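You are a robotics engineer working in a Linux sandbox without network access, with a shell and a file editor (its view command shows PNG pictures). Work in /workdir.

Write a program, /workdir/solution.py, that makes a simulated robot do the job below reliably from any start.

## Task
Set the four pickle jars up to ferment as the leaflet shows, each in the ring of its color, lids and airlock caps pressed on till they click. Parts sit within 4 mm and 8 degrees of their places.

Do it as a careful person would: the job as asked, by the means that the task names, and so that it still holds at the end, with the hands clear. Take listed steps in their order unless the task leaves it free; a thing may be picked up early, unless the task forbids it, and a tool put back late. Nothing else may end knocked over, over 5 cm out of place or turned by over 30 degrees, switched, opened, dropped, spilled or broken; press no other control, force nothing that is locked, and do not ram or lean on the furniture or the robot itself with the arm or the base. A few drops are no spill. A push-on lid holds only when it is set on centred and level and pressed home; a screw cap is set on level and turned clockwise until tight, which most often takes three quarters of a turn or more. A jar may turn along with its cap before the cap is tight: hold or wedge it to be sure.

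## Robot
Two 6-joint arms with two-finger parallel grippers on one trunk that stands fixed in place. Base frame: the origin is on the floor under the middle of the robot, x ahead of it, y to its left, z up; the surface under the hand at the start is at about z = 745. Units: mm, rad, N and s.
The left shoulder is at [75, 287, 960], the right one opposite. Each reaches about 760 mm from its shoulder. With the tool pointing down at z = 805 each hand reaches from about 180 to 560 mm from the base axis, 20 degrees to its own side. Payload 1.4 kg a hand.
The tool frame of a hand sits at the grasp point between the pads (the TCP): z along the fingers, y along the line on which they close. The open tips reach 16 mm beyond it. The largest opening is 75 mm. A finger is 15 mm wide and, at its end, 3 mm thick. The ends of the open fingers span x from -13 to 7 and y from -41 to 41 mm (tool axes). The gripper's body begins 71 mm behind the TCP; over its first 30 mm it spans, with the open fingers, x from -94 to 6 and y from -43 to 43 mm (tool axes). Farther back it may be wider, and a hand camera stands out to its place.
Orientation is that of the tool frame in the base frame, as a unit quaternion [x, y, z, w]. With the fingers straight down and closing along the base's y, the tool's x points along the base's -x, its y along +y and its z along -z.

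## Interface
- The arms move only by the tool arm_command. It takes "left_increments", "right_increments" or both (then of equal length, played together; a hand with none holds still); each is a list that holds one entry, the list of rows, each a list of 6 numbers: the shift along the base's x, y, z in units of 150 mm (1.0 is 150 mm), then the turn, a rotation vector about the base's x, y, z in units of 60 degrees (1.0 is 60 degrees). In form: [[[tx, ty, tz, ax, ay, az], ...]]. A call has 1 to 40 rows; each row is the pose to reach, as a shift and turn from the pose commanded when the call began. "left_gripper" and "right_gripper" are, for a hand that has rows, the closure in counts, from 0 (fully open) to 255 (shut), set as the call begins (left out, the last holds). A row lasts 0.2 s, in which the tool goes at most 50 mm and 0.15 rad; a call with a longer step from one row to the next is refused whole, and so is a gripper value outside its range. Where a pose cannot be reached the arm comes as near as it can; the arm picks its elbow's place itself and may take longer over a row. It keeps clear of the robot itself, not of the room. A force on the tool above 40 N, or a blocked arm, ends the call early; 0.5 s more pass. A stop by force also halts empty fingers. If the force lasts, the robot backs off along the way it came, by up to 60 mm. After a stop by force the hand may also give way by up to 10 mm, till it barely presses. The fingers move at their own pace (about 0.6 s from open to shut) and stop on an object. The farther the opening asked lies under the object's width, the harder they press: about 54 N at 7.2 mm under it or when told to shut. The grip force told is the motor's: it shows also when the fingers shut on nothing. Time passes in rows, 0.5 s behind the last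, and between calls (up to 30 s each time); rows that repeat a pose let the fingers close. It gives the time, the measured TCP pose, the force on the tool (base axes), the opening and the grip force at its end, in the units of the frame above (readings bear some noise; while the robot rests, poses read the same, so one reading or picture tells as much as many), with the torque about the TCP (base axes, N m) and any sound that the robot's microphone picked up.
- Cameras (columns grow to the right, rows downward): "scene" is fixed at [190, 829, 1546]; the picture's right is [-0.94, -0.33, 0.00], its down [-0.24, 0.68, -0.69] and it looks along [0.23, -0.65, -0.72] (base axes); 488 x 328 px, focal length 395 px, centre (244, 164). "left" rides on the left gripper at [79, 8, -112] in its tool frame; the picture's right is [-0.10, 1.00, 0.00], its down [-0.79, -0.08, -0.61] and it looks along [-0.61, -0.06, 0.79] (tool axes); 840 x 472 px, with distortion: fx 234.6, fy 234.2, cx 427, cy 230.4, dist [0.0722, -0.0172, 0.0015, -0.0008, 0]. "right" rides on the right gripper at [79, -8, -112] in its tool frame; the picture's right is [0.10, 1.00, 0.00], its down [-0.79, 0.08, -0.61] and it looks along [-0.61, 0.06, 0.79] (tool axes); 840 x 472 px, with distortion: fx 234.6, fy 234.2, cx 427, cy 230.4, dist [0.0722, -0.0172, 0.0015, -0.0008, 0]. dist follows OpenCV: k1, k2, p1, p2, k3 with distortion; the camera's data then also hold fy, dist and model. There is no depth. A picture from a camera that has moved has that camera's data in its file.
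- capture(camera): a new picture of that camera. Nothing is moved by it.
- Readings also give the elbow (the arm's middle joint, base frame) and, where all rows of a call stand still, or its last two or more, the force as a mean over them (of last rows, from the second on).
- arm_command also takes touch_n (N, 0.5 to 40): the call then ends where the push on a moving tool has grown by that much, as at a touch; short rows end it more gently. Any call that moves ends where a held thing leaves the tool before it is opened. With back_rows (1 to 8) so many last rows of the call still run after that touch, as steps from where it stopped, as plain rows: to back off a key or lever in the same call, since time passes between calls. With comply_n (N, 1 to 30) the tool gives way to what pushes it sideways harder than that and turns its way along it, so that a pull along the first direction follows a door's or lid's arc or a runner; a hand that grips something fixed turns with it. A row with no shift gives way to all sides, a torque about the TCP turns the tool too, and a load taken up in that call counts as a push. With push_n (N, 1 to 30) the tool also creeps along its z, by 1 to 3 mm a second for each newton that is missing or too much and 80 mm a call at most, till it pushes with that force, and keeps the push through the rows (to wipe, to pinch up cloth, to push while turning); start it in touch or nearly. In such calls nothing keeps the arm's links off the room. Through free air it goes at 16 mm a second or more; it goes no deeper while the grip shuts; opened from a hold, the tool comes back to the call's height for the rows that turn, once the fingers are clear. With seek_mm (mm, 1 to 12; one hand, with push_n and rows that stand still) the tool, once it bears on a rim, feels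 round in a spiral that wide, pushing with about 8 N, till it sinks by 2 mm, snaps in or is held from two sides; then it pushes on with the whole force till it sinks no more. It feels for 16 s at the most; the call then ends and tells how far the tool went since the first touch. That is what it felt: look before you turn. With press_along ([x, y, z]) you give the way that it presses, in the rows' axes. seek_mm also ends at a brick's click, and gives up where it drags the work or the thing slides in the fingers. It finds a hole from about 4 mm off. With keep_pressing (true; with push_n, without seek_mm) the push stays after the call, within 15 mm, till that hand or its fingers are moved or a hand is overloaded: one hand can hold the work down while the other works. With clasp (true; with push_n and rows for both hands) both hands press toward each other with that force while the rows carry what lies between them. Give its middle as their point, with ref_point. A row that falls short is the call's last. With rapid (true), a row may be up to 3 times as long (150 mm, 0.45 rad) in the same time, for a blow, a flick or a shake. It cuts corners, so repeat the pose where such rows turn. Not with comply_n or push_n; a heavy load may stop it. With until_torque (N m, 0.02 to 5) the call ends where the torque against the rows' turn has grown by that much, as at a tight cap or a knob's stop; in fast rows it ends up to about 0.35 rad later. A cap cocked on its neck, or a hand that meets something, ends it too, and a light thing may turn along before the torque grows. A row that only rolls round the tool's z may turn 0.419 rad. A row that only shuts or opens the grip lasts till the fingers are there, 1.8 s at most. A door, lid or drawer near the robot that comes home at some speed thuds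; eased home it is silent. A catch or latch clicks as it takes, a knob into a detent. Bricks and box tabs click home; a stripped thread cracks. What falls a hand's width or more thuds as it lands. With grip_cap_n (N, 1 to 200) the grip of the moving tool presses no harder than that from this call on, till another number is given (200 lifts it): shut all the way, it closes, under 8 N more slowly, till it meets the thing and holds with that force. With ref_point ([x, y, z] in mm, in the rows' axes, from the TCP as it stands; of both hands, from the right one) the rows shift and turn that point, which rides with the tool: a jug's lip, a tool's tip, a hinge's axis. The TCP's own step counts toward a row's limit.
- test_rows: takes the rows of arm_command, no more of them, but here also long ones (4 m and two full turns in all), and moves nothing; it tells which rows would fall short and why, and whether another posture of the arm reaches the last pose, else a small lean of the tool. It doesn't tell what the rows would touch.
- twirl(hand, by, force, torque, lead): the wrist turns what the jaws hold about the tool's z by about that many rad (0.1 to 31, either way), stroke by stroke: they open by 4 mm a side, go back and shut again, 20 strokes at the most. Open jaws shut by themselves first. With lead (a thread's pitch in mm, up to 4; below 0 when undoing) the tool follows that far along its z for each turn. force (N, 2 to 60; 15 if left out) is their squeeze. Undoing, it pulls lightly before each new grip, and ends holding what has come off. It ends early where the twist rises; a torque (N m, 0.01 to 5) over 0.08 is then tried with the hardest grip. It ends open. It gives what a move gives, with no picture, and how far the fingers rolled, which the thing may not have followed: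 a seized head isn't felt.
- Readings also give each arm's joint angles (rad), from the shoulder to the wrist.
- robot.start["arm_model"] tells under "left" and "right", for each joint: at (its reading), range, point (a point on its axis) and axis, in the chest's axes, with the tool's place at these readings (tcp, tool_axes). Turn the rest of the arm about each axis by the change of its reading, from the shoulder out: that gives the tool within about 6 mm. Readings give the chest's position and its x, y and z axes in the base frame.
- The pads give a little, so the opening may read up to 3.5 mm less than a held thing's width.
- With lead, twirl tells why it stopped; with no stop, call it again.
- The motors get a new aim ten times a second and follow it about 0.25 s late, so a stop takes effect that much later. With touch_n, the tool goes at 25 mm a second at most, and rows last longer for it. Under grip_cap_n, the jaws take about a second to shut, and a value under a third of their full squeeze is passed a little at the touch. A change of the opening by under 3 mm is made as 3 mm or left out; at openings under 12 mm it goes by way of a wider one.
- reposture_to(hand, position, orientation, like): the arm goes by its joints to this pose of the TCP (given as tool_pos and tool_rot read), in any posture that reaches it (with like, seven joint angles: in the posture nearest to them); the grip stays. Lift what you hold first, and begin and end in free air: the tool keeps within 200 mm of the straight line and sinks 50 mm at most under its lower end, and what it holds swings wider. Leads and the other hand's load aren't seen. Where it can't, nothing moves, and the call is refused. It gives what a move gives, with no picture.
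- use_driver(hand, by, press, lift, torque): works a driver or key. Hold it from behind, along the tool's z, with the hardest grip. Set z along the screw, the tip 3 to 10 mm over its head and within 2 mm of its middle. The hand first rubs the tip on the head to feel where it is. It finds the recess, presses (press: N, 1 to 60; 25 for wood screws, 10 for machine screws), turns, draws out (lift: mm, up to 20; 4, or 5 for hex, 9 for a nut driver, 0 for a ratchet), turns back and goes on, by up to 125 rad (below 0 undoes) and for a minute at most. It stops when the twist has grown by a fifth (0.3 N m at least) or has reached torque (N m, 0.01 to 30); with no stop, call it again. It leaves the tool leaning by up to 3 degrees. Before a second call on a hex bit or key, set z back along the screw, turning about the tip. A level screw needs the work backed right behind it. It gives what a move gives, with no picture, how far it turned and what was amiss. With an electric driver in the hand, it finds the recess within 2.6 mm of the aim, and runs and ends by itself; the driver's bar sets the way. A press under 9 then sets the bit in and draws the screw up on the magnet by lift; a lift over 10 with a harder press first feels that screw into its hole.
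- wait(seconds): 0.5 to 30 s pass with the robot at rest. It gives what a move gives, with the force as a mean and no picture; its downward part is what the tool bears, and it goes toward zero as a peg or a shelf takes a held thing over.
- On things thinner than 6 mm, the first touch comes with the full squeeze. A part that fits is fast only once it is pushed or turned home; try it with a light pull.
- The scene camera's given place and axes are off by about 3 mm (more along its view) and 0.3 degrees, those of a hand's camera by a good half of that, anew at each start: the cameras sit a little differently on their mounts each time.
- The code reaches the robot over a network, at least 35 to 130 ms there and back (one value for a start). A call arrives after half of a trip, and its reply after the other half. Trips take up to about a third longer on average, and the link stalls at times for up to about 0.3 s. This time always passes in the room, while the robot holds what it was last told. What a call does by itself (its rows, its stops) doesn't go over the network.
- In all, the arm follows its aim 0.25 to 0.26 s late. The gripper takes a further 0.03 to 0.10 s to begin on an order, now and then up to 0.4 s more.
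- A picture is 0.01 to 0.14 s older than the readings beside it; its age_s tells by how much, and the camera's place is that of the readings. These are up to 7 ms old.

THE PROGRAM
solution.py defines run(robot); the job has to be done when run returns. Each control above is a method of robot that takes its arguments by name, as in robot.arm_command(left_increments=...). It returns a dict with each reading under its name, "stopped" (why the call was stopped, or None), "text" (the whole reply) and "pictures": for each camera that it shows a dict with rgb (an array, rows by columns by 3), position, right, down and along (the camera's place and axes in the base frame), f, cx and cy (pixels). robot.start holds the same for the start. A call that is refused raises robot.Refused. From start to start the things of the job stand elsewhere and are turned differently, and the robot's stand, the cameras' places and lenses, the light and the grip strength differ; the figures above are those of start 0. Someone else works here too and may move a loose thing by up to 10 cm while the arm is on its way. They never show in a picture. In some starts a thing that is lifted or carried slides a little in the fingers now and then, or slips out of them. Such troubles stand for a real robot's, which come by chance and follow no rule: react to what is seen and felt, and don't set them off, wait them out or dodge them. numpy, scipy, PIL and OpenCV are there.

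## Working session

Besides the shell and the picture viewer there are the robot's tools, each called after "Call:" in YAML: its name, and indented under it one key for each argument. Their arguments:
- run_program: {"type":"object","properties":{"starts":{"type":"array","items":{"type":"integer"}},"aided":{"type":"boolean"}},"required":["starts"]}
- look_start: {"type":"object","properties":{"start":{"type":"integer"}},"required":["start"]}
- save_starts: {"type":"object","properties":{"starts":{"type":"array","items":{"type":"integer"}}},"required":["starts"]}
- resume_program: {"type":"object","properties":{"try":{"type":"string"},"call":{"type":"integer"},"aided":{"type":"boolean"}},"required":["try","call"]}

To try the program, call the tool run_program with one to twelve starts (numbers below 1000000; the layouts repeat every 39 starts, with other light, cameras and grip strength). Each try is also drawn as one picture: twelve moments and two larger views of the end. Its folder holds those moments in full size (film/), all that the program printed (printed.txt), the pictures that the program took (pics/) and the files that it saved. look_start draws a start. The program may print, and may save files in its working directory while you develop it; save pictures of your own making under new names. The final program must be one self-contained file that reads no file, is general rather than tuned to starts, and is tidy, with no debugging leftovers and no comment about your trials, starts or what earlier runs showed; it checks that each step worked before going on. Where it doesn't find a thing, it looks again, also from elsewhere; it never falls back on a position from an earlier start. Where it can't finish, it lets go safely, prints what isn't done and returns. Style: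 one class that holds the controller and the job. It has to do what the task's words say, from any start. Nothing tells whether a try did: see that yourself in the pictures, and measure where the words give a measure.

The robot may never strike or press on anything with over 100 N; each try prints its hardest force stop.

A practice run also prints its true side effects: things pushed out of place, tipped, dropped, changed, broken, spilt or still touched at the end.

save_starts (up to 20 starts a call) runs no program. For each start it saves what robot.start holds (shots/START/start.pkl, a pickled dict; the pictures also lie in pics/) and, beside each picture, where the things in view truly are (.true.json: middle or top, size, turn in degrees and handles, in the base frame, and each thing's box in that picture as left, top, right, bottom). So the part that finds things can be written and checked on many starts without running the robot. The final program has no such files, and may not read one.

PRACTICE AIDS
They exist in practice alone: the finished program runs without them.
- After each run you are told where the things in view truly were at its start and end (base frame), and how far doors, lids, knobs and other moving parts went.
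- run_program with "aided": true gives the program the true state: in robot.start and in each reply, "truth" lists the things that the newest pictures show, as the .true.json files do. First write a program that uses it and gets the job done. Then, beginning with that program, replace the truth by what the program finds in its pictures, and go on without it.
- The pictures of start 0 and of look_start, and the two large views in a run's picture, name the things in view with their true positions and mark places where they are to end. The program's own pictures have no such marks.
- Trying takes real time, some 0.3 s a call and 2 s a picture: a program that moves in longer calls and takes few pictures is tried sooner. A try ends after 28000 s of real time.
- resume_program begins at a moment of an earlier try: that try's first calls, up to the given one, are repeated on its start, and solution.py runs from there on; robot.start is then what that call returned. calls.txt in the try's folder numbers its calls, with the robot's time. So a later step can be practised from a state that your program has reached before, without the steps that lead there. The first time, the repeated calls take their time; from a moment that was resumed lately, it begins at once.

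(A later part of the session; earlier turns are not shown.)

```bash
cd /workdir && cat src/60_plan* src/70_control*
```

```text
# ---------------------------------------------------------------------------------- planning
# A grip is the tool's pose in the frame of the part that it holds, with the width held. A hold is
# a height on the part's axis, how far along the fingers the axis passes, the width and a cost.

HOLDS = {
    "jar": [(62, -2, 60, 0), (72, -2, 60, 0.3), (50, 4, 60, 0.6), (30, 6, 60, 1.2)],
    "weight": [(19, 10, 16, 0), (22, 11, 16, 0.2), (4, 12, 44, 2)],
    "lid": [(20.5, 10, 25, 0), (22, 11, 25, 0.3), (7, 11, 60, 2)],
    "airlock": [(40, 5, 30, 0), (40, 10, 30, 0.2), (51, 9, 30, 0.6), (28, 9, 30, 0.8), (8, 10, 9, 1.5)],
    "cap": [(7, 11, 36, 0), (8.5, 11, 36, 0.3), (4.5, 11, 36, 0.8)],
}
LEANS = np.radians(np.r_[-165:-29:15, -20, -8, 5:62:8, 70, 80, 90:181:15])
NO_LOAD = np.zeros((0, 3))
REST = np.array([0.0, -0.05, 1.45, 1.1, np.pi / 2, 0.0])
ASIDE = REST - [0.9, 0, 0, 0, 0, 0]
WIDEST = 75.0


@functools.cache
def grips(kind):
    """All the grips on a kind of part that touch it with the pads alone."""
    result, part = [], thing_at(kind, np.zeros(3))
    for (height, depth, width, cost), lean in itertools.product(HOLDS[kind], LEANS):
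        r = tool_down(0, lean)
        p = UP * height - r[:, 2] * depth
        if distance(p + hand_points("left", width + 4) @ r.T, part).min() > 0.7:
            result.append(Record(p=p, r=r, width=width, wide=min(width + 14, WIDEST), loose=width + 10,
                                 cost=cost + 1.5 * abs(lean - 0.25)))
    return result


def gripping(part, grip, near):
    """The tool's pose for a grip on a part, turned about the part's axis as near as can be to a pose."""
    fit = grip.r @ near.r.T @ part.r
    r = part.r @ turn(2, np.arctan2(fit[0, 1] - fit[1, 0], fit[0, 0] + fit[1, 1]))
    return Record(p=part.p + r @ grip.p, r=r @ grip.r, way=near.way)


def load_of(part, grip):
    """A held part's rim points in the tool frame."""
    return (rim_points(part.kind) - grip.p) @ grip.r


def clearance(arm, q, opening, obstacles, load=NO_LOAD, limit=25.0):
    """How far an arm at each set of motor angles stays from the obstacles, up to the limit."""
    points, radii = arm_points(arm, q, opening, load)
    gap = np.full(len(q), limit)
    for chosen in (radii < 10, radii >= 10):
        flat, reach = points[:, chosen].reshape(-1, 3), limit + radii[chosen].max()
        low, high = flat.min(0) - reach, flat.max(0) + reach
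        for thing in obstacles:
            if norm(np.clip(thing.p, low, high) - thing.p) < thing.shape.extent:
                gap = np.minimum(gap, (distance(flat, thing, reach).reshape(len(q), -1) - radii[chosen]).min(1))
    return gap


def posture_cost(q):
    return 6 * np.maximum(0.3 - joint_room(q), 0) + 0.25 * (q[..., 4] - np.pi / 2)**2 + 0.25 * q[..., 5]**2


def stance(arm, part, grip, opening, grounds, obstacles, least=1.0):
    """The best way round to have this grip on a part, or None.

    It holds the tool's pose, the way out from there (up, but in the plane of the fingers) and a cost.
    """
    p, r = part.p + part.r @ SPINS @ grip.p, part.r @ SPINS @ grip.r
    way = unit(UP - r[..., 1] * r[:, 2, 1:2])
    chosen = np.flatnonzero((r[:, 2, 2] < 0.1) & (joint_room(inverse(arm.hand, p, r)) > -0.02))
    if not len(chosen):
        return None
    line = p[chosen] + np.array([0, 20, 72])[:, None, None] * way[chosen]
    q = motor_angles(arm.hand, arm.error, line, np.stack([r[chosen]] * 3))
    keep = joint_room(q).min(0) > 0.06
    if keep.any():
        keep[keep] = clearance(arm, q[0, keep], opening, grounds, limit=2.0) > least - 0.3
    if not keep.any():
        return None
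    chosen, q = chosen[keep], q[:, keep]
    gap = clearance(arm, q.reshape(-1, 6), opening, obstacles, limit=14.0).reshape(3, -1).min(0)
    cost = posture_cost(q[0]) + 5 * (1 - gap / 14)**3 + 4 * r[chosen, 2, 1]**2
    k = np.argmin(np.where(gap > least, cost, np.inf))
    return Record(arm=arm, part=part, grip=grip, p=p[chosen[k]], r=r[chosen[k]], way=way[chosen[k]],
                  cost=cost[k], gap=gap[k]) if gap[k] > least else None


def meeting(give, take, obstacles):
    """The tool poses at which one hand, with its grip, passes a part to the other, or None."""
    spins, giver, taker = SPINS[::3], give.arm, take.arm
    gap = np.full(len(spins), 12.0)
    for held, coming in ((give.grip.width, take.grip.wide), (give.grip.wide, take.grip.width)):
        skin = (take.grip.p + hand_points(taker.hand, coming) @ take.grip.r.T) @ spins.transpose(0, 2, 1)
        hand = obstacle(hand_blocks(giver.hand, held), give.grip.p, give.grip.r)
        gap = np.minimum(gap, distance(skin.reshape(-1, 3), hand, 12.0).reshape(len(spins), -1).min(1))
    if gap.max() < 6:
        return None
    random = np.random.default_rng(0)
    spins = spins[random.choice(np.flatnonzero(gap >= max(6, gap.max() - 2)), 6000)]
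    r, p = Rotation.random(6000, random).as_matrix(), random.uniform([260, -60, 970], [420, 60, 1060], (6000, 3))
    sides = [(giver, p + r @ give.grip.p, r @ give.grip.r), (taker, p + r @ spins @ take.grip.p, r @ spins @ take.grip.r)]
    q = np.array([[inverse(arm.hand, at - back * axes[..., 2], axes) for back in (0, 70)] for arm, at, axes in sides])
    cost = np.where(joint_room(q).min((0, 1)) > 0.2, posture_cost(q).sum((0, 1)), np.inf)
    cost += (sides[0][2][:, 2, 2] + sides[1][2][:, 2, 2]) + 2 * np.abs(sides[0][2][:, 2, 1])
    for k in np.argsort(cost)[:min(40, np.isfinite(cost).sum())]:
        links_apart = clearance(taker, q[1, :, k], take.grip.wide, arm_obstacles(giver, q[0, 0, k], 0)[1:]).min() > 24
        if links_apart and all(clearance(arm, angles, WIDEST, obstacles).min() > 24
                               for arm, angles in zip((giver, taker), q[:, :, k])):
            return [Record(p=at[k], r=axes[k], way=-axes[k, :, 2], gap=gap.max()) for _, at, axes in sides]
    return None


def placing(arm, goal, grip, grounds, obstacles, least=1.0):
    """The stance for setting a part in its place; a weight may be let go a little above it."""
    found = []
    for drop in (0, 7, 14) if goal.kind == "weight" else (0,):
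        place = stance(arm, thing_at(goal.kind, goal.p + drop * UP), grip, grip.loose, grounds, obstacles, least)
        if place:
            place.goal, place.drop, place.cost = goal, drop, place.cost + grip.cost + drop / 5
            found.append(place)
    return min(found, key=lambda place: place.cost, default=None)


def resample(hand, path, step):
    """Points along a path of motor angles, about a step (mm) apart, and the way covered at each."""
    share = np.linspace(0, 1, 12, endpoint=False)[:, None]
    q = np.vstack([a + share * (b - a) for a, b in zip(path, path[1:])] + [path[-1]])
    way = np.r_[0, np.cumsum(strides(hand, q) + 1e-6)]
    even = np.linspace(0, way[-1], 2 + int(way[-1] / step))
    return np.array([np.interp(even, way, column) for column in q.T]).T, even


def strides(hand, q):
    """The length of each step of the tool, a turn counting as much as it does toward a row's limit."""
    p, r = forward(hand, q)
    return np.maximum(norm(np.diff(p, axis=0)), 333 * norm(rotvec(r[1:] @ r[:-1].transpose(0, 2, 1))))


def route(arm, start, goal, opening, obstacles, load):
    """The shortest of some paths of motor angles that stays clear of the obstacles, or None."""
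    def raised(q, by):
        return np.clip(q + by * np.array([0, -1, 0, 1, 0, 0]), Q_MIN + 0.05, Q_MAX - 0.05)

    rises, random = (0, 0.07, 0.15, 0.25, 0.4, 0.6), np.random.default_rng(0)
    paths = [[start, raised(start, a), raised(goal, b), goal] for a in rises for b in rises]
    paths += [[start, raised(start, a), REST + random.normal(0, 0.3, 6) * [1.5, 1, 1, 1, 1, 1], raised(goal, b), goal]
              for a, b in random.choice(rises, (60, 2))]
    tracks = [(path, *resample(arm.hand, path, 14)) for path in paths if joint_room(np.array(path[2])) > 0]
    ends = clearance(arm, np.array([start, goal]), opening, obstacles, load) - 1
    if ends[1] < -4:
        return None
    best, least = None, -12.0
    for path, q, way in sorted(tracks, key=lambda track: track[2][-1]):
        needed = np.minimum(np.minimum(ends[0] + 0.3 * way, ends[1] + 0.3 * (way[-1] - way)), 24)
        spare = (clearance(arm, q, opening, obstacles, load) - needed).min()
        if spare >= 0:
            return path
        if spare > least:
            best, least = path, spare
    return best


def angles_at(arm, pose, heights):
    """The motor angles with the tool backed off from a pose along its way out."""
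    p = pose.p + np.multiply.outer(heights, pose.way)
    return motor_angles(arm.hand, arm.error, p, np.broadcast_to(pose.r, p.shape + (3,)))


def viewpoints(arm, target, ranges):
    """Motor angles at which the hand's camera sees the target clear of its fingers, and its places."""
    grid = np.array(list(itertools.product(np.radians(np.arange(-130, 131, 13)), np.radians([12, 30, 48, 66]),
                                           np.radians([-35, 0, 35]), ranges)))
    heading, pitch, aside, away = grid.T
    r = tool_down(heading, pitch)
    sight = r @ turn(1, -0.3) @ turn(0, aside)[..., 2:]
    eye = target - away[:, None] * sight[..., 0]
    q = motor_angles(arm.hand, arm.error, eye - r @ CAMERA, r)
    keep = joint_room(q) > 0.1
    return q[keep], eye[keep]


# ------------------------------------------------------------------------ controller and job

FRICTION = np.array([0.009, 0.011, 0.015, 0.016, 0.015, 0.013])
FRICTION_BY_LOAD = np.array([0, 0.002, 0, 0, 0, 0])
STIFFNESS = np.array([80.0, 80.0, 80.0, 10.0, 10.0, 10.0])
RUN_UP = np.array([0.012, 0.025, 0.02, 0.025, 0.025, 0.025])
TRIM = np.array([[0, -0.008, -0.004, -0.006, -0.001, -0.004], [0, -0.007, 0.004, 0.004, 0.001, 0.004]])
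APPROACH = 22
BASES = {"weight": 0, "lid": 0, "airlock": 2, "cap": 3}
SEATS = {"jar": 15, "weight": 67, "lid": 88, "airlock": 8, "cap": 51}
GAPS = {"jar": 28, "weight": 41, "lid": 18, "airlock": 25, "cap": 17}
PUSHES = {"jar": [4], "weight": [], "lid": [8, 17, 23, 29, 35], "airlock": [8, 18], "cap": [7, 16, 22, 28, 34]}
CLICKING = ("lid", "cap")
KIT = [("lid", "white black", 4), ("cap", "red", 4), ("weight", "mint", 4),
       *(("jar", colour, 1) for colour in RING_PLACES), ("airlock", "grey white", 4)]
# Poses of the left tool for looking over the table: x, y, z, and heading, pitch and bank in degrees.
LOOKOUTS = np.array([(480, 120, 940, -85, 20, 0), (510, 250, 960, -80, -10, 25), (510, 520, 980, -75, -5, 20),
                     (430, 520, 940, -50, 40, 0), (220, 550, 950, 5, 30, 5), (220, 310, 1000, 5, 20, -5),
                     (420, 270, 940, -10, 45, 0), (220, 110, 950, 15, 30, 0), (510, 80, 980, 80, -10, -30),
                     (490, 260, 950, 100, 5, -5), (470, 430, 940, 95, 15, 0)])
WEIGHTS = {"jar": 2.0, "weight": 0.4, "lid": 0.15, "airlock": 0.1, "cap": 0.05}
BODY = obstacle([box((-80, 165), (-450, 450), (830, 892)), drum(30, 890, 1700)]
                + [drum(62, 890, 1000, at=arm_base(hand)[:2]) for hand in SIDE])
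TABLE_TOP = obstacle([box((150, 1100), (-900, 900), (TABLE - 100, TABLE))])


class Setback(Exception):
    """A step did not work out."""


class Fermenter:
    """Drives the two arms, keeps track of the kit and puts it together."""

    def __init__(self, robot):
        self.robot = robot
        self.reading = robot.start
        self.sounds = []
        self.arms = [Record(hand=hand, error=ERROR_MEAN, balance=np.ones(3), trim=TRIM.copy(), sense=np.ones(6),
                            adrift=False, part=None, grip=None, taken_at=0) for hand in SIDE]
        for arm in self.arms:
            arm.aim = self.angles(arm)
        self.things, self.grounds, self.fixtures = [], [TABLE_TOP], [BODY]
        self.caddy, self.boards, self.area, self.stacks = None, [], None, {colour: [] for colour in RING_PLACES}
        self.random, self.setbacks = np.random.default_rng(0), 0

    # ---- readings

    def other(self, arm):
        return self.arms[arm is self.arms[0]]

    def angles(self, arm):
        """The motor readings, made finer with the tool's reading."""
        q = np.delete(self.reading[arm.hand + "_joint angles"], 2)
        miss = self.reading[arm.hand + "_tool_pos"] - forward(arm.hand, q)[0]
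        slope = jacobian(arm.hand, q)[:3]
        return q + slope.T @ np.linalg.solve(slope @ slope.T + 2500 * np.eye(3), miss)

    def opening(self, arm):
        return self.reading[arm.hand + "_grip_width"]

    def tool(self, arm):
        q = self.angles(arm)
        return true_pose(arm.hand, arm.error, q, arm.aim - q)

    def obstacles(self, arm):
        """All that an arm has to keep off, except for the table and the boards."""
        other = self.other(arm)
        return ([thing for thing in self.things if thing is not arm.part] + self.fixtures
                + arm_obstacles(other, self.angles(other), self.opening(other)))

    def holder(self):
        return next((arm for arm in self.arms if arm.part), None)

    def capture(self, arm):
        picture = self.robot.capture(camera=arm.hand)["pictures"][arm.hand]
        axes = np.array([picture["right"], picture["down"], picture["along"]]).T
        q = self.angles(arm)
        view = Record(hand=arm.hand, q=q, lag=arm.aim - q, rgb=picture["rgb"], dist=np.array(picture["dist"]),
                      told=(np.array(picture["position"]), Rotation.from_matrix(axes).as_matrix()),
                      focal=np.array([picture["f"], picture["fy"]]), centre=np.array([picture["cx"], picture["cy"]]),
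                      size=np.array(picture["rgb"].shape[1::-1]), smooth=smoothed(picture["rgb"], arm.balance),
                      arms=[(each, self.angles(each), self.opening(each)) for each in self.arms])
        view.position, view.rotation = camera_pose(view, arm.error)
        mask_hands(view)
        return view

    # ---- moving

    def send(self, arm, aims, opening=None, **options):
        """Runs an arm's command through these motor angles."""
        rows = [arm.aim]
        for aim in np.clip(aims, Q_MIN + 0.02, Q_MAX - 0.02):
            count = 1
            while strides(arm.hand, np.linspace(rows[-1], aim, count + 1)).max() > 48:
                count += 1
            rows += list(np.linspace(rows[-1], aim, count + 1)[1:])
        if opening is not None:
            options[arm.hand + "_gripper"] = round(255 * (1 - np.clip(opening / WIDEST, 0, 1)))
        for first in range(1, len(rows), 40):
            p, r = forward(arm.hand, np.array(rows[first - 1:first + 40]))
            options[arm.hand + "_increments"] = [
                np.hstack([(p[1:] - p[0]) / 150, rotvec(r[1:] @ r[0].T) / (np.pi / 3)]).tolist()]
            self.reading = self.robot.arm_command(**options)
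            arm.aim = rows[first:first + 40][-1]
            self.sounds.append(self.reading.get("heard") or "")
            trouble = self.reading["stopped"] or next((key for key in self.reading if "out of reach" in key), None)
            for each in self.arms if trouble else []:
                each.aim, each.adrift = self.angles(each), True
            trouble = self.follow_loads() or trouble
            if trouble:
                raise Setback(trouble)

    def follow_loads(self):
        """Moves held parts along with their hands, and tells if one has left the fingers."""
        for arm in self.arms:
            part = arm.part
            if part and self.opening(arm) < 3:
                arm.part = None
                self.forget(part)
                return f"the {part.kind} has slipped out of the {arm.hand} hand"
            if part:
                p, r = self.tool(arm)
                part.r = r @ arm.grip.r.T
                part.p = p - part.r @ arm.grip.p
        return None

    def note_grip(self, arm, part, grip):
        """Records how a hand holds a part, from where both are now."""
        p, r = self.tool(arm)
        arm.part, arm.grip = part, Record(**{**vars(grip), "p": part.r.T @ (p - part.p), "r": part.r.T @ r})

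    def regain(self, arm):
        """Gives the arm a known command again after a call that was cut short, if it is free enough."""
        q = self.angles(arm)
        p, r = forward(arm.hand, q)
        with contextlib.suppress(self.robot.Refused):
            self.reading = self.robot.reposture_to(hand=arm.hand, position=p.tolist(), like=np.insert(q, 2, 0).tolist(),
                                                   orientation=Rotation.from_matrix(r).as_quat().tolist())
            arm.aim, arm.adrift = q, False

    def friction(self, arm, q):
        return FRICTION + FRICTION_BY_LOAD * np.abs(gravity_torque(arm.hand, q))

    def give(self, arm, q, force):
        """How far the command has to lead the joints for the tool to exert this force."""
        return jacobian(arm.hand, q)[:3].T @ force / 1000 / STIFFNESS

    def trim_index(self, arm):
        return (arm.sense > 0).astype(int), np.arange(6)

    def bearing(self, arm, q):
        return self.give(arm, q, UP * WEIGHTS[arm.part.kind]) if arm.part else 0.0

    def drive(self, arm, path, stride=40, opening=None):
        """Follows a path of motor angles, easing in and out, with the command ahead of the friction."""
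        q, way = resample(arm.hand, path, 2)
        time = np.linspace(0, 1, 4 + int(1.25 * way[-1] / stride))
        q = q[np.rint((0.5 * time + 0.5 * time**2 * (3 - 2 * time)) * (len(q) - 1)).astype(int)]
        lead = self.friction(arm, q[1:]) * np.tanh(np.diff(q, axis=0) / 0.002)
        aims = q[1:] + lead + self.bearing(arm, q[-1])
        self.send(arm, [*aims, aims[-1], aims[-1]], opening)

    def travel(self, arm, goal, opening=None):
        """Goes through free air to these motor angles; the other arm makes way as far as it has to."""
        load, other = load_of(arm.part, arm.grip) if arm.part else NO_LOAD, self.other(arm)
        width = max(opening or 0, self.opening(arm))
        if not joint_room(goal) > 0:
            raise Setback("out of reach")
        retreats = [] if other.part or goal is REST or goal is ASIDE else [REST, ASIDE]
        while True:
            room = clearance(arm, goal[None], width, arm_obstacles(other, self.angles(other), WIDEST), load)[0]
            path = (room > 22 or not retreats) and route(arm, self.angles(arm), goal, width,
                                                         self.obstacles(arm) + self.grounds, load)
            if path:
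                break
            if not retreats:
                raise Setback(f"the {arm.hand} arm has no free way")
            self.travel(other, retreats.pop(0))
        self.drive(arm, path, 30 if arm.part else 42, opening)
        if arm.adrift and goal is REST:
            self.regain(arm)

    def glide(self, arm, q):
        """The aims that take each joint through these angles in its present sense."""
        if not np.isfinite(q).all():
            raise Setback("out of reach")
        aims = q + arm.sense * self.friction(arm, q[-1]) + self.bearing(arm, q[-1]) + arm.trim[self.trim_index(arm)]
        return [*aims, aims[-1]]

    def hover(self, arm, pose, height):
        """Comes down to a height over a tool pose, along its way in.

        Every joint takes a run-up, so that its friction repeats and the arm's trim can learn it.
        """
        left = np.linspace(1, 0, 14)**1.6
        q, here = angles_at(arm, pose, height + APPROACH * left), self.angles(arm)
        arm.sense = np.where(q[-1] - q[0] < -0.004, -1, 1)
        q -= np.outer(left, arm.sense * np.maximum(RUN_UP - np.abs(q[-1] - q[0]), 0))
        down = self.glide(arm, q)
        up = (resample(arm.hand, [here, q[0]], 14)[0][1:] + self.bearing(arm, here)
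              + self.friction(arm, here) * np.tanh((q[0] - here) / 0.004))
        self.send(arm, [*up, up[-1], *down])
        arm.trim[self.trim_index(arm)] += 0.7 * np.clip(self.shortfall(arm, q[-1]), -0.012, 0.012)
        arm.trim = np.clip(arm.trim, TRIM - 0.018, TRIM + 0.018)

    def descend(self, arm, pose, top, stop):
        """Goes on down from a hover."""
        q = angles_at(arm, pose, stop + (top - stop) * np.linspace(1, 0, 7 + int((top - stop) / 4))**1.3)
        arm.sense = np.where(np.abs(q[-1] - q[0]) > 0.004, np.sign(q[-1] - q[0]), arm.sense)
        self.send(arm, self.glide(arm, q))

    def shortfall(self, arm, q):
        return q - motor_angles(arm.hand, arm.error, *self.tool(arm))

    def rise(self, arm, height, way=UP):
        """Goes straight up, or as far up as the arm reaches."""
        p, r = self.tool(arm)
        q = angles_at(arm, Record(p=p, r=r, way=way), np.linspace(0, height, 9)[1:])
        self.drive(arm, [self.angles(arm), self.angles(arm), *q[joint_room(q) > 0.03]], 14)

    def let_go(self, arm, opening, way=UP):
        arm.part = None
        self.send(arm, [self.angles(arm)] * 2, opening)
        if self.opening(arm) < opening - 4:
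            self.send(arm, [arm.aim], opening)
        self.rise(arm, 60, way)
```

```bash
cd /workdir && cat src/75_look* src/80_job* src/85_act* src/99_run*
```

```text
    # ---- looking

    def look_round(self):
        """Pictures of the table by the free hands, from above all that may stand there."""
        lift = max([0] + [part.p[2] + part.shape.height - 860 for stack in self.stacks.values() for part in stack])
        fixtures, views = self.fixtures, []
        self.fixtures = fixtures + [obstacle([box((150, 900), (-900, 900), (700, 880 + lift))])]
        try:
            for arm in sorted(self.arms, key=lambda arm: -self.tool(arm)[0][2]):
                self.travel(arm, REST, None if arm.part else WIDEST)
            for arm in (arm for arm in self.arms if not arm.part):
                lookouts = LOOKOUTS + min(self.setbacks, 2) * self.random.normal(0, [8, 12, 0, 4, 0, 0], LOOKOUTS.shape)
                for lookout in lookouts * [1, SIDE[arm.hand], 1, SIDE[arm.hand], 1, SIDE[arm.hand]]:
                    q = inverse(arm.hand, lookout[:3] + lift * UP, tool_down(*np.radians(lookout[3:])))
                    if joint_room(q) > 0.04 and clearance(arm, q[None], WIDEST, self.obstacles(arm))[0] > 10:
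                        self.travel(arm, q)
                        views.append(self.capture(arm))
                self.travel(arm, REST)
        finally:
            self.fixtures = fixtures
        return views

    def learn_room(self, views):
        """Calibrates arms and cameras, and finds the table with the caddy, the boards and the leaflet."""
        calibration = calibrate(views)
        if len(calibration.points) < 60 or calibration.miss > 0.6:
            raise Setback("the pictures do not fit together")
        for arm in self.arms:
            own = [view for view in views if view.hand == arm.hand]
            arm.error, arm.balance = calibration.errors[arm.hand], arm.balance * white_balance(own)
        for view in views:
            view.smooth = smoothed(view.rgb, self.arms[view.hand == "right"].balance)
            mask_hands(view)
        caddy, wood = find_caddy(views), tint_maps(views, TABLE)["table"]
        if not caddy:
            raise Setback("the caddy is not to be seen")
        top = find_table(wood)
        self.caddy, self.boards = caddy, find_boards(views, top)
        anchor([caddy] + self.boards, views, None, calibration)
        leaflet, covered = find_leaflet(wood, top & (ground_heights([caddy] + self.boards) == TABLE))
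        self.things, self.area = [caddy], top & ~covered
        self.find_missing(views)
        anchor(self.things + self.boards, views, self.heights(), calibration)
        self.grounds = [TABLE_TOP] + [obstacle([PLANK], board.p, board.r) for board in self.boards]
        self.fixtures = [BODY, leaflet] + [obstacle(SOCKETS, board.p, board.r)
                                           for board in self.boards if board.kind == "rack"]

    def heights(self):
        return ground_heights(self.boards + [thing for thing in self.things if thing.seated])

    def missing(self):
        wanted = [(kind, tint, count - sum(thing.kind == kind and thing.tint == tint for thing in self.things))
                  for kind, tint, count in KIT]
        return [each for each in wanted if each[2] > 0]

    def find_missing(self, views):
        self.things += find_parts(self.missing(), views, self.area, self.heights(), self.things + self.boards)

    def review(self, views):
        """Brings the caddy, the stacks and the loose parts up to date with new pictures."""
        known = [thing for thing in self.things + self.boards if all(thing is not arm.part for arm in self.arms)]
        for _ in range(2):
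            adjust(known, [spread_of(thing, 0.1, 0.1, 0.001) for thing in known], views, [])
        old, share = Record(**vars(self.caddy)), refit(self.caddy, views, self.things, (1.5, 0.5, 0.01))
        found = find_caddy(views)
        if found and support(all_marks(found, views, 1, []))[0] > share + 0.08:
            move_to(self.caddy, found)
        for colour, stack in self.stacks.items():
            for part in stack:
                part.p[:2] = (self.caddy.p + self.caddy.r @ old.r.T @ (part.p - old.p))[:2]
            while stack and not self.sits_well(stack[-1], colour, nearest_views(views, middle(stack[-1]), 9)):
                self.forget(stack.pop())
        if self.holder():
            return
        for part in [thing for thing in self.things if not thing.seated]:
            near, old = nearest_views(views, middle(part), 9), Record(**vars(part))
            rate(settle(part, near, self.things, [(1.5, 1, 0.04)]), near, self.things)
            if part.score < 0.8 * old.score or apart(part, old)[0] > 3:
                self.forget(part)
        for kind in PARTS:
            for goal in self.goals(kind):
                self.look_at_place(goal, nearest_views(views, middle(goal), 9))
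        self.find_missing(views)

    def look_at_place(self, goal, views):
        """Finds a part that has come to lie in or on an open place."""
        for kind, tint, count in self.missing():
            if kind == goal.kind and (kind != "jar" or tint == goal.colour):
                part = thing_at(kind, goal.p, tint=tint)
                share = refit(part, views, self.things, (2, 2, 0.06))
                if rate(part, views, [self.caddy]).match > 0.25 and share > faintest(part) + 0.04:
                    self.things.append(part)
                    if kind in ("jar", "weight") and in_place(part, goal):
                        self.seat(part, goal)

    def forget(self, part):
        self.things = [thing for thing in self.things if thing is not part]

    def sits_well(self, part, colour, views):
        """Whether the top part of a stack is in its place: it is, unless the views clearly tell otherwise."""
        goal = self.goal(part.kind, colour)
        share = refit(part, views, self.things, (1.5, 1.5, 0.03))
        if share > faintest(part) and in_place(part, goal):
            part.p, part.r = np.r_[middle(part)[:2], goal.p[2]], np.eye(3)
            return True
        move_to(part, goal)
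        unclear = share < faintest(part) + 0.1 and not part.doubts and rate(part, views, []).match > 0.2
        return unclear or part.kind in CLICKING

    def watch(self, arm, place):
        """Has the other hand's camera look at a part's place from the side."""
        observer, target = self.other(arm), place.goal.p + UP * (GAPS[place.goal.kind] - 12)
        q, eyes = viewpoints(observer, target, (200, 240, 290, 350))
        sight, beside = eyes - target, unit((place.p + place.r @ CAMERA - target)[:2])
        cost = (3 * (unit(sight[:, :2]) @ beside)**2 + norm(sight) / 120 + 4 * (unit(sight)[:, 2] - 0.4)**2
                + posture_cost(q) / 2 + 0.4 * (np.abs(q - self.angles(observer)).max(1) > 0.05))
        still = [thing for thing in self.things if thing is not arm.part]
        obstacles = still + self.fixtures + self.grounds + [
            each for angles in angles_at(arm, place, [0, 35, 70]) for each in arm_obstacles(arm, angles, WIDEST)]
        solids = np.concatenate([placed(loft_solids(hand_lofts(arm.hand, arm.grip.width), 2), place.p + UP * 20, place.r)]
                                + [placed(thing.shape.solids, thing.p, thing.r) for thing in still
                                   if norm((thing.p - target)[:2]) > 30 and thing.kind != "caddy"])
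        best, points = None, target + rim_points(place.goal.kind) * [1, 1, 0.5]
        for k in np.argsort(cost)[:300]:
            if best is not None and cost[k] > cost[best]:
                break
            if clearance(observer, q[k:k + 1], WIDEST, obstacles, limit=30.0)[0] > 29:
                cost[k] += 4 * blocked(eyes[k], points, solids).mean()
                best = k if best is None or cost[k] < cost[best] else best
        if best is not None and np.abs(q[best] - self.angles(observer)).max() > 0.05:
            self.travel(observer, q[best], WIDEST)

    def sight_part(self, arm, part):
        """Looks at a part that a hand is about to take, and at the things round it."""
        giver, old = self.holder(), Record(**vars(part))
        views = [self.capture(each) for each in (arm, giver) if each]
        spread = (2, 2, 0.05) if giver else (2, 0.4, 0.015)
        share = refit(part, views, self.things, spread)
        adjust([part], [spread_of(part, *spread)], views, self.things, None if giver else [old])
        if giver:
            self.note_grip(giver, part, giver.grip)
        elif share < faintest(part) or apart(part, old)[0] > 3.5 or is_gone(part, views[0], self.things):
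            move_to(part, old)
            self.doubt(part)
        for thing in self.things:
            if not (giver or thing.seated or thing is part) and norm(thing.p - part.p) < 200 and is_gone(
                    thing, views[0], self.things):
                self.doubt(thing)
        return apart(part, old)

    def doubt(self, thing):
        """Calls for a new look round, unless one has already found the thing unmoved."""
        thing.doubts += 1
        if thing.doubts < 2:
            raise Setback(f"the {thing.kind} does not show where it was")

    def sight_load(self, arm, goal):
        """Measures the held part and what it is to sit on with both cameras, and renews the goal."""
        part, base, views = arm.part, goal.base, [self.capture(each) for each in (arm, self.other(arm))]
        level = thing_at(base.kind, base.p)
        register(views[1], base, self.things)
        spreads = (1.5, 1.5, 0.02 if part.kind in SMALL else 0.035), (1.5, 0.5, 0.008)
        refit(part, views, self.things, spreads[0])
        if refit(base, views, self.things, spreads[1]) < 0.4 or norm(base.p - level.p) > 6:
            base.p = level.p
            self.doubt(base)
        adjust([part, base], [spread_of(thing, *spread) for thing, spread in zip((part, base), spreads)],
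               views, self.things, [part, level])
        seat = self.goal(part.kind, goal.colour)
        if base.kind in PARTS:
            base.p, base.r = np.r_[seat.p[:2], base.p[2]], np.eye(3)
        move_to(goal, seat)
        self.note_grip(arm, part, arm.grip)

    # ---- planning

    def loose(self, kind):
        return [thing for thing in self.things if thing.kind == kind and not thing.seated]

    def goals(self, kind):
        """The open places for a kind of part, those farthest from the arm that fetches them first."""
        goals = [self.goal(kind, colour) for colour, stack in self.stacks.items() if len(stack) == PARTS.index(kind)]
        side = "left" if sum(part.p[1] - self.caddy.p[1] for part in self.loose(kind)) > 0 else "right"
        return sorted(goals, key=lambda goal: -norm(goal.p - arm_base(side)))

    def goal(self, kind, colour):
        """A part as it is to sit on a stack, and the thing that it sits on."""
        base = self.caddy if kind == "jar" else self.stacks[colour][BASES[kind]]
        at = RING_PLACES[colour] if kind == "jar" else (0, 0)
        return thing_at(kind, base.p + base.r @ [*at, SEATS[kind]], colour=colour, base=base)

    def suits(self, part, goal):
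        return part.kind == goal.kind and (part.kind != "jar" or part.tint == goal.colour)

    def picking(self, arm, part, grip, brush):
        """The stance for taking a part; with brush, the hand may touch other loose parts."""
        near = [thing for thing in self.things if thing is not part and (thing.seated or not brush)]
        return stance(arm, part, grip, grip.wide, self.grounds, near + self.fixtures)

    def plan(self, goal, brush):
        """How to get a part to a goal: the pick (None for a held part), the hand-over if any, and the place."""
        holder = self.holder()
        parts = [part for part in ([holder.part] if holder else self.loose(goal.kind)) if self.suits(part, goal)]
        still = [thing for thing in self.things if not (holder and thing is holder.part)] + self.fixtures
        if not parts:
            return None
        place = holder and placing(holder, goal, holder.grip, self.grounds, still, -1.0)
        if place:
            return Record(pick=None, meeting=None, place=place)
        places = self.ranked(placing(arm, goal, grip, self.grounds, still)
                             for arm in self.arms if arm is not holder for grip in grips(goal.kind))
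        best = None
        for place in [] if holder else places:
            if best and place.cost + 0.3 > best.cost:
                break
            for pick in self.ranked(self.picking(place.arm, part, place.grip, brush) for part in parts)[:1]:
                if not best or pick.cost + place.cost < best.cost:
                    best = Record(pick=pick, meeting=None, place=place, cost=pick.cost + place.cost)
        if best:
            return best
        picks = [Record(arm=holder, grip=holder.grip, cost=0)] if holder else self.ranked(
            self.picking(arm, part, grip, brush) for arm in self.arms for part in parts for grip in grips(goal.kind))
        pairs = [(pick, place) for pick in picks[:30] for place in places if pick.arm is not place.arm]
        for pick, place in sorted(pairs, key=lambda pair: pair[0].cost + pair[0].grip.cost / 4 + pair[1].cost)[:400]:
            poses = meeting(pick, place, still + self.grounds)
            if poses:
                return Record(pick=None if holder else pick, meeting=poses, place=place)
        return None

    def ranked(self, stances):
        """The stances that there are, the cheapest first; after setbacks, chance varies the choice."""
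        stances = [each for each in stances if each]
        for each in stances:
            each.cost += self.random.uniform(0, 0.6 * self.setbacks)
        return sorted(stances, key=lambda each: each.cost)

    # ---- handling

    def fetch(self, arm, part, grip, pose):
        """Takes a part from where it lies, or from the other hand unless it has shifted in there."""
        giver = self.holder()
        ahead = (rim_points(part.kind) @ part.r.T + part.p - pose.p - 16 * pose.r[:, 2]) @ pose.way
        clear = np.clip(ahead.max() + 10, 30 if giver else 0, 50)
        self.travel(arm, angles_at(arm, pose, clear + APPROACH), grip.wide)
        for _ in range(3):
            self.hover(arm, pose, clear)
            change = self.sight_part(arm, part)
            pose = gripping(part, grip, pose)
            if giver and (change > [5, 0.14]).any():
                self.rise(arm, 40, pose.way)
                return
            if change[0] < 1.5 and norm(np.cross(self.tool(arm)[0] - pose.p, pose.way)) < 2:
                break
        self.descend(arm, pose, clear, 0)
        for _ in range(3):
            if (self.tool(arm)[0] - pose.p) @ pose.way > 1.5:
                self.send(arm, [arm.aim + self.shortfall(arm, angles_at(arm, pose, 0))])
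        self.send(arm, [arm.aim], 0)
        if abs(self.opening(arm) - grip.width + 1) > 3.5:
            self.let_go(arm, grip.wide, pose.way)
            raise Setback(f"the fingers have missed the {part.kind}")
        self.note_grip(arm, part, grip)
        part.doubts, arm.taken_at = 0, self.setbacks
        if giver:
            self.let_go(giver, giver.grip.wide, -self.tool(giver)[1][:, 2])
        else:
            self.rise(arm, 55, pose.way)

    def hand_over(self, giver, grip, poses):
        taker = self.other(giver)
        self.travel(giver, angles_at(giver, poses[0], 0))
        self.fetch(taker, giver.part, grip, gripping(giver.part, grip, poses[1]))

    def deliver(self, arm, place):
        """Lines the held part up over its place and sets it in, unless it has shifted in the hand."""
        part, goal, gap, pose = arm.part, place.goal, GAPS[arm.part.kind] - place.drop, place
        self.travel(arm, angles_at(arm, place, gap + APPROACH))
        self.watch(arm, place)
        for attempt in range(9):
            self.hover(arm, pose, gap)
            self.sight_load(arm, goal)
            pose = gripping(thing_at(part.kind, goal.p + place.drop * UP), arm.grip, pose)
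            if norm(pose.p - place.p) > 6 or norm(rotvec(pose.r @ place.r.T)) > 0.12:
                return
            if norm((part.p - goal.p)[:2]) < 0.8 + 0.2 * attempt and part.r[2, 2] > 0.999:
                self.descend(arm, pose, gap, -1 if part.kind == "weight" else -5)
                if self.press(arm, goal):
                    self.seat(part, goal)
                    self.let_go(arm, arm.grip.loose)
                    if not self.sits_well(part, goal.colour, [self.capture(each) for each in self.arms]):
                        raise Setback(f"the {part.kind} does not show in its place")
                    self.setbacks = 0
                    return
                self.rise(arm, gap + 10)
        raise Setback(f"the {part.kind} does not go into its place")

    def press(self, arm, goal):
        """Pushes the held part down in ever harder strokes; tells whether it is home."""
        part = arm.part
        self.sounds = self.sounds[-1:]
        for force in PUSHES[part.kind]:
            if "snap" in "".join(self.sounds) or (force > 15 and part.p[2] > goal.p[2] + 6):
                break
            q = self.angles(arm)
            lead = self.give(arm, q, -force * UP)
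            peak = q + lead + self.friction(arm, q) * np.tanh(lead / 0.02)
            self.send(arm, [*np.linspace(arm.aim, peak, 4)[1:], peak, peak, *np.linspace(peak, arm.aim, 3)[1:]])
        if part.kind in CLICKING:
            return "snap" in "".join(self.sounds)
        return part.p[2] < goal.p[2] + (17 if part.kind == "weight" else 3.5)

    def seat(self, part, goal):
        move_to(part, goal)
        part.seated, part.doubts = True, 0
        self.stacks[goal.colour].append(part)

    def put_down(self, arm):
        """Sets the held part down on a free piece of the table."""
        part, still = arm.part, self.obstacles(arm)
        spots = GRID[ndimage.binary_erosion(self.area & (self.heights() == TABLE), iterations=14)][::7]
        spots = spots[np.min([distance(np.insert(spots, 2, TABLE + 20, 1), thing) for thing in still], 0) > 60]
        for tilt in (0, np.pi / 2, -np.pi / 2, np.pi):
            for spot in spots[np.argsort(norm(spots - arm_base(arm.hand)[:2] - [330, 0]))[:150:10]]:
                r = turn(2, np.arctan2(*(spot - arm_base(arm.hand)[:2])[::-1])) @ turn(1, tilt)
                lying = thing_at(part.kind, [*spot, TABLE - (rim_points(part.kind) @ r[2]).min()], r)
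                pose = stance(arm, lying, arm.grip, arm.grip.loose, self.grounds, still, 0.0)
                if pose:
                    self.travel(arm, angles_at(arm, pose, 12 + APPROACH))
                    self.hover(arm, pose, 12)
                    self.descend(arm, pose, 12, -3)
                    self.let_go(arm, arm.grip.loose, pose.way)
                    return
        raise Setback(f"there is no room to put the {part.kind} down")

    # ---- the job

    def step(self, kind):
        """Takes one part of a kind a stage further: into a hand, into the other hand or into its place."""
        holder = self.holder()
        plans = (self.plan(goal, brush) for brush in (False, True) for goal in self.goals(kind))
        plan = next((plan for plan in plans if plan), None)
        if holder and (not plan or self.setbacks >= holder.taken_at + 2):
            self.put_down(holder)
            raise Setback(f"the {kind} has to be taken anew")
        if not plan:
            raise Setback(f"no {kind} is to be seen within reach")
        if plan.pick:
            self.fetch(plan.pick.arm, plan.pick.part, plan.pick.grip, plan.pick)
        elif plan.meeting:
            self.hand_over(holder, plan.place.grip, plan.meeting)
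        else:
            self.deliver(holder, plan.place)

    def withdraw(self):
        """Gets the hands clear of whatever they were doing."""
        if all(arm.part for arm in self.arms):
            self.let_go(self.arms[0], self.arms[0].grip.wide, -self.tool(self.arms[0])[1][:, 2])
        for arm in self.arms:
            if self.tool(arm)[0][2] < 950 and self.caddy:
                self.rise(arm, 70)

    def survey(self):
        self.withdraw()
        views = self.look_round()
        self.review(views) if self.caddy else self.learn_room(views)

    def run(self):
        informed = False
        for _ in range(160):
            try:
                if not informed:
                    self.survey()
                    informed = True
                done = min(map(len, self.stacks.values()))
                if done == len(PARTS):
                    break
                self.step(PARTS[done])
            except (Setback, self.robot.Refused) as trouble:
                print("Setback:", trouble)
                informed, self.setbacks = False, self.setbacks + 1
                if self.setbacks > 7:
                    break
        self.finish()

    def finish(self):
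        """Lets go of what is still held, moves both hands clear and says what is not done."""
        for action in [self.withdraw] + [functools.partial(self.park, arm) for arm in self.arms]:
            try:
                action()
            except (Setback, self.robot.Refused) as trouble:
                print("Setback:", trouble)
        for colour, stack in self.stacks.items():
            if len(stack) < len(PARTS):
                print(f"Not done in the {colour} ring:", ", ".join(PARTS[len(stack):]))

    def park(self, arm):
        if arm.part:
            self.put_down(arm)
        self.travel(arm, REST)



def run(robot):
    Fermenter(robot).run()
```

```bash
cd /workdir && cat dev2.py; cat t46.py rp.py; cat build.py ed.py
```

```text
# dev harness: logs + snapshots round the real program
import core,pickle,time,sys,os,traceback,copy
from core import *
np.set_printoptions(precision=1,suppress=True,linewidth=200)
lean=lambda g:np.degrees(np.arctan2(np.sign(g.r[:,2]@-np.cross(g.r[:,1],UP)*-1)*np.hypot(*g.r[:2,2]),-g.r[2,2]))
class R:
    def __init__(s,r,n=0): s.r=r;s.n=n;s.start=r.start;s.Refused=r.Refused;s.truth=None
    def __getattr__(s,k):
        f=getattr(s.r,k)
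        def g(**a):
            x=f(**a);s.n+=1
            if x.get('truth'): s.truth=x['truth']
            return x
        return g
LOG=open('log.txt','w',buffering=1)
def log(*a): print(*a,file=LOG)
class D(Fermenter):
    def send(s,arm,aims,opening=None,**k):
        try: super().send(arm,aims,opening,**k)
        finally:
            ex={k:v for k,v in s.reading.items() if not k.startswith(('left','right','chest')) and k not in('text','truth','pictures','time_s','stops so far') and not k.startswith('stopped in') and v}
            if ex: log('    EXTRA',s.robot.n,ex)
            if s.pressing: log('      push z%+.1f F'%(arm.part.p[2]-s.pressing.p[2] if arm.part else 0),np.array(s.reading[arm.hand+'_ft_force']),'xy',(arm.part.p-s.pressing.p)[:2] if arm.part else 0,'tilt %.1f'%np.degrees(np.arccos(arm.part.r[2,2])) if arm.part else '')
    pressing=None;last=()
    def capture(s,arm):
        v=super().capture(arm);v.n=s.robot.n;s.last=(list(s.last)+[v])[-2:];return v
    def dump(s,name,**k):
        def sv(v): return {**{a:b for a,b in vars(v).items() if a not in('rgb','smooth','free','arms')},'png':cv2.imencode('.png',v.smooth,[16,1])[1],'free':cv2.imencode('.png',v.free)[1]}
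        k['views']=[sv(v) for v in k['views']];k['truth']=s.robot.truth;pickle.dump(k,open(name+'.pkl','wb'))
    def learn_room(s,views):
        super().learn_room(views);s.dump(f'survey{s.robot.n}',views=views,things=s.things,boards=s.boards,area=s.area);s.listing()
    def review(s,views):
        old=copy.deepcopy(s.things);super().review(views);s.dump(f'survey{s.robot.n}',views=views,things=s.things,old=old,boards=s.boards,area=s.area);s.listing()
    def listing(s):
        log('WORLD',s.robot.n,'n',len(s.things)-1,'caddy',s.caddy.p,[len(x) for x in s.stacks.values()],' '.join(f"{t.kind[0]}({middle(t)[0]:.0f},{middle(t)[1]:.0f},{middle(t)[2]:.0f};{np.degrees(np.arccos(t.r[2,2])):.0f}|{t.match*100:.0f}/{t.support*100:.0f})" for t in s.things if not t.seated))
    def snap(s): pickle.dump({**{k:v for k,v in vars(s).items() if k not in('robot','reading','last','survey')},'reading0':{k:v for k,v in s.reading.items() if k not in('pictures','truth','text')}},open(f'snap{s.robot.n}.pkl','wb'))
    def step(s,kind):
        s.snap()
        super().step(kind)
    def survey(s):
        s.snap()
        log(s.robot.n,'SURVEY',sys.exc_info()[1] or '');super().survey()
    def fetch(s,arm,part,grip,pose):
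        log(s.robot.n,'TAKE' if s.holder() else 'FETCH',part.kind,arm.hand,middle(part),'tilt %.0f lean %.0f w%d h%.0f gap %.1f'%(np.degrees(np.arccos(min(1,part.r[2,2]))),lean(grip),grip.width,grip.p[2],getattr(pose,'gap',0)),'t=%.0f cpu=%.0f'%(s.reading['time_s'],time.process_time()))
        super().fetch(arm,part,grip,pose);log('    width',s.opening(arm),'grip',arm.grip.p-grip.p if arm.part else None)
    def deliver(s,arm,place):
        log(s.robot.n,'DELIVER',arm.part.kind,place.goal.colour,arm.hand,'lean %.0f drop %d gap %.1f'%(lean(arm.grip),place.drop,place.gap));super().deliver(arm,place)
    def hover(s,arm,pose,h):
        super().hover(arm,pose,h);s.hv=s.tool(arm)[0]-pose.p-h*pose.way
    def descend(s,arm,pose,top,stop):
        super().descend(arm,pose,top,stop)
        log('    down miss',s.tool(arm)[0]-pose.p,'F',np.array(s.reading[arm.hand+'_ft_force']),'trim',arm.trim[s.trim_index(arm)]*1000,arm.sense.astype(int))
    def sight_part(s,arm,part):
        old=copy.deepcopy(s.things);o=Record(**vars(part));SH.clear()
        try: return super().sight_part(arm,part)
        finally: log('    sight',s.robot.n,middle(part)-middle(o),'%.1fdeg'%np.degrees(apart(part,o)[1]),SH,'hv',s.hv);s.dump(f'sight{s.robot.n}',views=s.last[-2 if s.holder() else -1:],old=old,things=s.things,focus=[part])
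    def sight_load(s,arm,goal):
        old=copy.deepcopy(s.things);part=arm.part;o=Record(**vars(part));g=goal.p;SH.clear()
        try: super().sight_load(arm,goal)
        finally: log('    load',s.robot.n,middle(part)-middle(o),'%.1fdeg'%np.degrees(apart(part,o)[1]),'goal',goal.p-g,'off',part.p-goal.p,'tilt %.1f'%np.degrees(np.arccos(part.r[2,2])),SH,s.err(part,goal.base),'hv',s.hv);s.dump(f'sight{s.robot.n}',views=s.last,old=old,things=s.things,focus=[part,goal.base])
    def err(s,*things):
        if not s.robot.truth: return ''
        A=np.array([t['centre'] for t in s.robot.truth]);N=[t['name'] for t in s.robot.truth];E=[]
        for t in things:
            d=norm(A-middle(t))+1000*np.array([not n.endswith(t.kind) for n in N])
            if d.min()>25: return '?'
            E.append(middle(t)-A[d.argmin()])
        return 'ERR '+str(E[0]-E[1])
    def sits_well(s,part,colour,views):
        SH.clear();g=s.goal(part.kind,colour);ok=super().sits_well(part,colour,views);log('    sits',s.robot.n,ok,SH,FIT[0]-middle(g),'%.1fdeg'%FIT[1])
        if len(views)==2: s.dump(f'sight{s.robot.n}',views=views,things=s.things,focus=[part])
        return ok
    def press(s,arm,goal):
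        s.pressing=goal
        try: ok=super().press(arm,goal);log('    pressed',ok);return ok
        finally: s.pressing=None
    def put_down(s,arm): log(s.robot.n,'PUT DOWN');super().put_down(arm)
VERBOSE=0;SH=[];FIT=[0,0];_refit=core.refit
def refit(t,*a):
    r=_refit(t,*a);SH.append(int(r*100));FIT[:]=middle(t),np.degrees(np.arccos(min(t.r[2,2],1)));return r
core.refit=refit
def both(*a): print(*a);log('!!',*a)
core.print=both
def go(robot,snap=None,cls=D):
    f=cls(R(robot))
    if snap:
        run,n=snap;vars(f).update(pickle.load(open(f'/workdir/runs/{run}/snap{n}.pkl','rb')));f.robot.n=n
        sv=f.survey;first=[1]
        f.survey=lambda:(first.clear() if first else sv())
    try: f.run()
    except Exception: both(traceback.format_exc()[-900:])
    both('END',[len(x) for x in f.stacks.values()],'calls',f.robot.n,'t %.0f cpu %.0f'%(f.reading['time_s'],time.process_time()))
from rp import *
import core
def joined(a,b,lift):
    up=np.r_[[0]*6,lift,lift]
    return Record(**{**vars(a),'circles':a.circles+[(x,y,r,h+lift) for x,y,r,h in b.circles],'walls':np.vstack([a.walls,b.walls+up]),'span':55})
LA=joined(SHAPES['lid'],SHAPES['airlock'],8)
def reg(view,things,others,s=1.5):
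    M=[]
    for t in things:
        for m in all_marks(t,[view],5,others):
            m.slope=camera_design(m,t);M.append(m)
    if M:
        shift=search_twist(M,s*np.eye(6,3),np.random.default_rng(0))[:3]
        view.position,view.hands=view.position+shift,placed(view.hands,shift,np.eye(3))
def run(c,v):
    part,base,V,T=c.part,c.base,c.views,c.things
    seat=SEATS[c.kind]
    if c.kind=='cap' and v>0:
        lid=min((t for t in T if t.kind=='lid'),key=lambda t:norm(t.p-base.p));lid.shape=LA;base=lid;seat=59
    level=thing_at(base.kind,base.p);old=Record(**vars(part))
    sp=(1.5,1.5,0.02 if part.kind in SMALL else 0.035),(1.5,0.5,0.008)
    if v<=1:
        reg(V[1],[base],T)
    elif v==2:
        reg(V[1],[base,part],T)
    elif v==3:
        refit(part,V[:1],T,sp[0]);reg(V[1],[base,part],T)
    elif v>=4:
        refit(part,V[:1],T,sp[0]);settle(base,V[:1],T,[(1,0.3,0.004)]);reg(V[1],[base,part],T)
    if v==5:
        sp=(1,1,0.02),(1,0.3,0.004)
    sh=[refit(t,V,T,s) for t,s in zip((part,base),sp)]
    adjust([part,base],[spread_of(t,*s) for t,s in zip((part,base),sp)],V,T,[part,level])
    if c.kind=='jar':
        at=min(RING_PLACES.values(),key=lambda at:norm((base.p+base.r@[*at,0]-part.p)[:2]));g=base.p+base.r@[*at,seat]
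    else: g=base.p+base.r@[0,0,seat]
    off=middle(part)-g-UP*part.shape.height/2
    return off,middle(part)-middle(old),base.p-level.p,sh,np.degrees(np.arccos(part.r[2,2]))
if __name__=='__main__':
    runs=[r[5:] for r in sorted(glob.glob('runs/027_start*'))];kinds=sys.argv[1].split(',');VS=[int(x) for x in sys.argv[2]]
    R={}
    for c in cases(runs,kinds):
        if c.run.endswith('43') and c.n>557: continue
        for v in VS: R.setdefault((c.kind,v),[]).append((c.run,c.n,c.first,c.truth,*run(copy.deepcopy(c),v)))
    pickle.dump(R,open(f'v/rp_{kinds[0]}.pkl','wb'))
    for (k,v),L in R.items():
        E=np.array([l[4]-l[3] for l in L if l[3] is not None]);J=np.array([l[5] for l in L]);B=np.array([l[6] for l in L]);S=np.array([l[7] for l in L])
        print(k,v,'err xy rms %.2f max %.1f z mean %.1f sd %.1f'%(np.sqrt(np.mean(norm(E[:,:2])**2)),norm(E[:,:2]).max(),E[:,2].mean(),E[:,2].std()),'jump rms %.2f max %.1f'%(np.sqrt(np.mean(norm(J)**2)),norm(J).max()),'base rms %.2f max %.1f'%(np.sqrt(np.mean(norm(B)**2)),norm(B).max()),'share',S.mean(0),S.min(0),'tilt %.2f'%np.mean([l[8] for l in L]))
# replay of sight_load dumps: cases(runs) yields records with fresh views/things and the true part-minus-stack offset
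from sn import *
import glob,copy,re
def cases(runs,kinds=PARTS):
    for run in runs:
        err={a.hand:a.error for a in load(run,sorted(int(f.split('snap')[1][:-4]) for f in glob.glob(f'runs/{run}/snap*.pkl'))[1]).arms}
        first=False
        for l in open(f'runs/{run}/log.txt'):
            m=re.match(r'\d+ (FETCH|TAKE) (\w+)',l)
            if m: first=True;kind=m[2]
            m=re.match(r'    load (\d+)',l)
            if not m: continue
            f,first=first,False
            if kind not in kinds: continue
            d=sight(run,'sight'+m[1]);idx=[next(i for i,t in enumerate(d.things) if t is x) for x in d.focus]
            for v in d.views:
                p,r=camera_pose(v,err[v.hand]);v.hands=placed(v.hands,p-v.position,np.eye(3)) if v is d.views[1] else v.hands;v.position,v.rotation=p,r
            for t in d.old: t.shape=SHAPES[t.kind]
            part,base=(d.old[i] for i in idx);tr=None
            A=np.array([t['centre'] for t in d.truth]);N=[t['name'] for t in d.truth]
            def near(p,ok,lim):
                k=[i for i,n in enumerate(N) if ok(n) and norm(A[i]-p)<lim];return A[min(k,key=lambda i:norm(A[i]-p))] if k else None
            tp=near(middle(part),lambda n:n.endswith(kind),30)
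            if kind=='jar':
                c=[t for t in d.truth if t['name'].endswith('caddy')]
                if c and tp is not None:
                    a=np.radians([v for k,v in c[0].items() if 'yaw' in k or 'turn' in k or 'deg' in k][0])
                    P=[np.array(c[0]['centre'])+turn(2,a)@[x,y,0] for x in(-50,50) for y in(-50,50)];q=min(P,key=lambda q:norm((q-tp)[:2]));tr=tp-[*q[:2],809]
            else:
                tj=near(np.r_[base.p[:2],809],lambda n:n.endswith('jar'),30)
                if tp is not None and tj is not None: tr=tp-[*tj[:2],dict(weight=839,lid=861,airlock=886,cap=913)[kind]]
            yield Record(run=run,n=int(m[1]),first=f,views=d.views,things=d.old,part=part,base=base,truth=tr,kind=kind,was=d.focus)
if __name__=='__main__':
    runs=[r[5:] for r in sorted(glob.glob('runs/027_start*'))]
    C=list(cases(runs));print(len(C),{k:(sum(c.kind==k for c in C),sum(c.kind==k and c.truth is not None for c in C)) for k in PARTS})
    d=sight(runs[0],'sight%d'%C[0].n);print(d.truth[0])
import glob,sys
parts=sorted(glob.glob('/workdir/src/*.py'))
txt=''.join(open(p).read() for p in parts)
open('/workdir/core.py','w').write(txt)
if 'final' in sys.argv: open('/workdir/solution.py','w').write(txt)
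import sys
def sub(f,a,b,n=1):
    p='/workdir/'+(f if '.' in f else 'src/'+f+'.py');s=open(p).read()
    assert s.count(a)==n,(f,s.count(a),a)
    open(p,'w').write(s.replace(a,b))

def cut(f,a,b,new):
    import glob
    p=glob.glob(f'/workdir/src/{f}*')[0];s=open(p).read();assert s.count(a)==1,(a,s.count(a));i=s.index(a);j=s.index(b,i);open(p,'w').write(s[:i]+new+s[j:])
```

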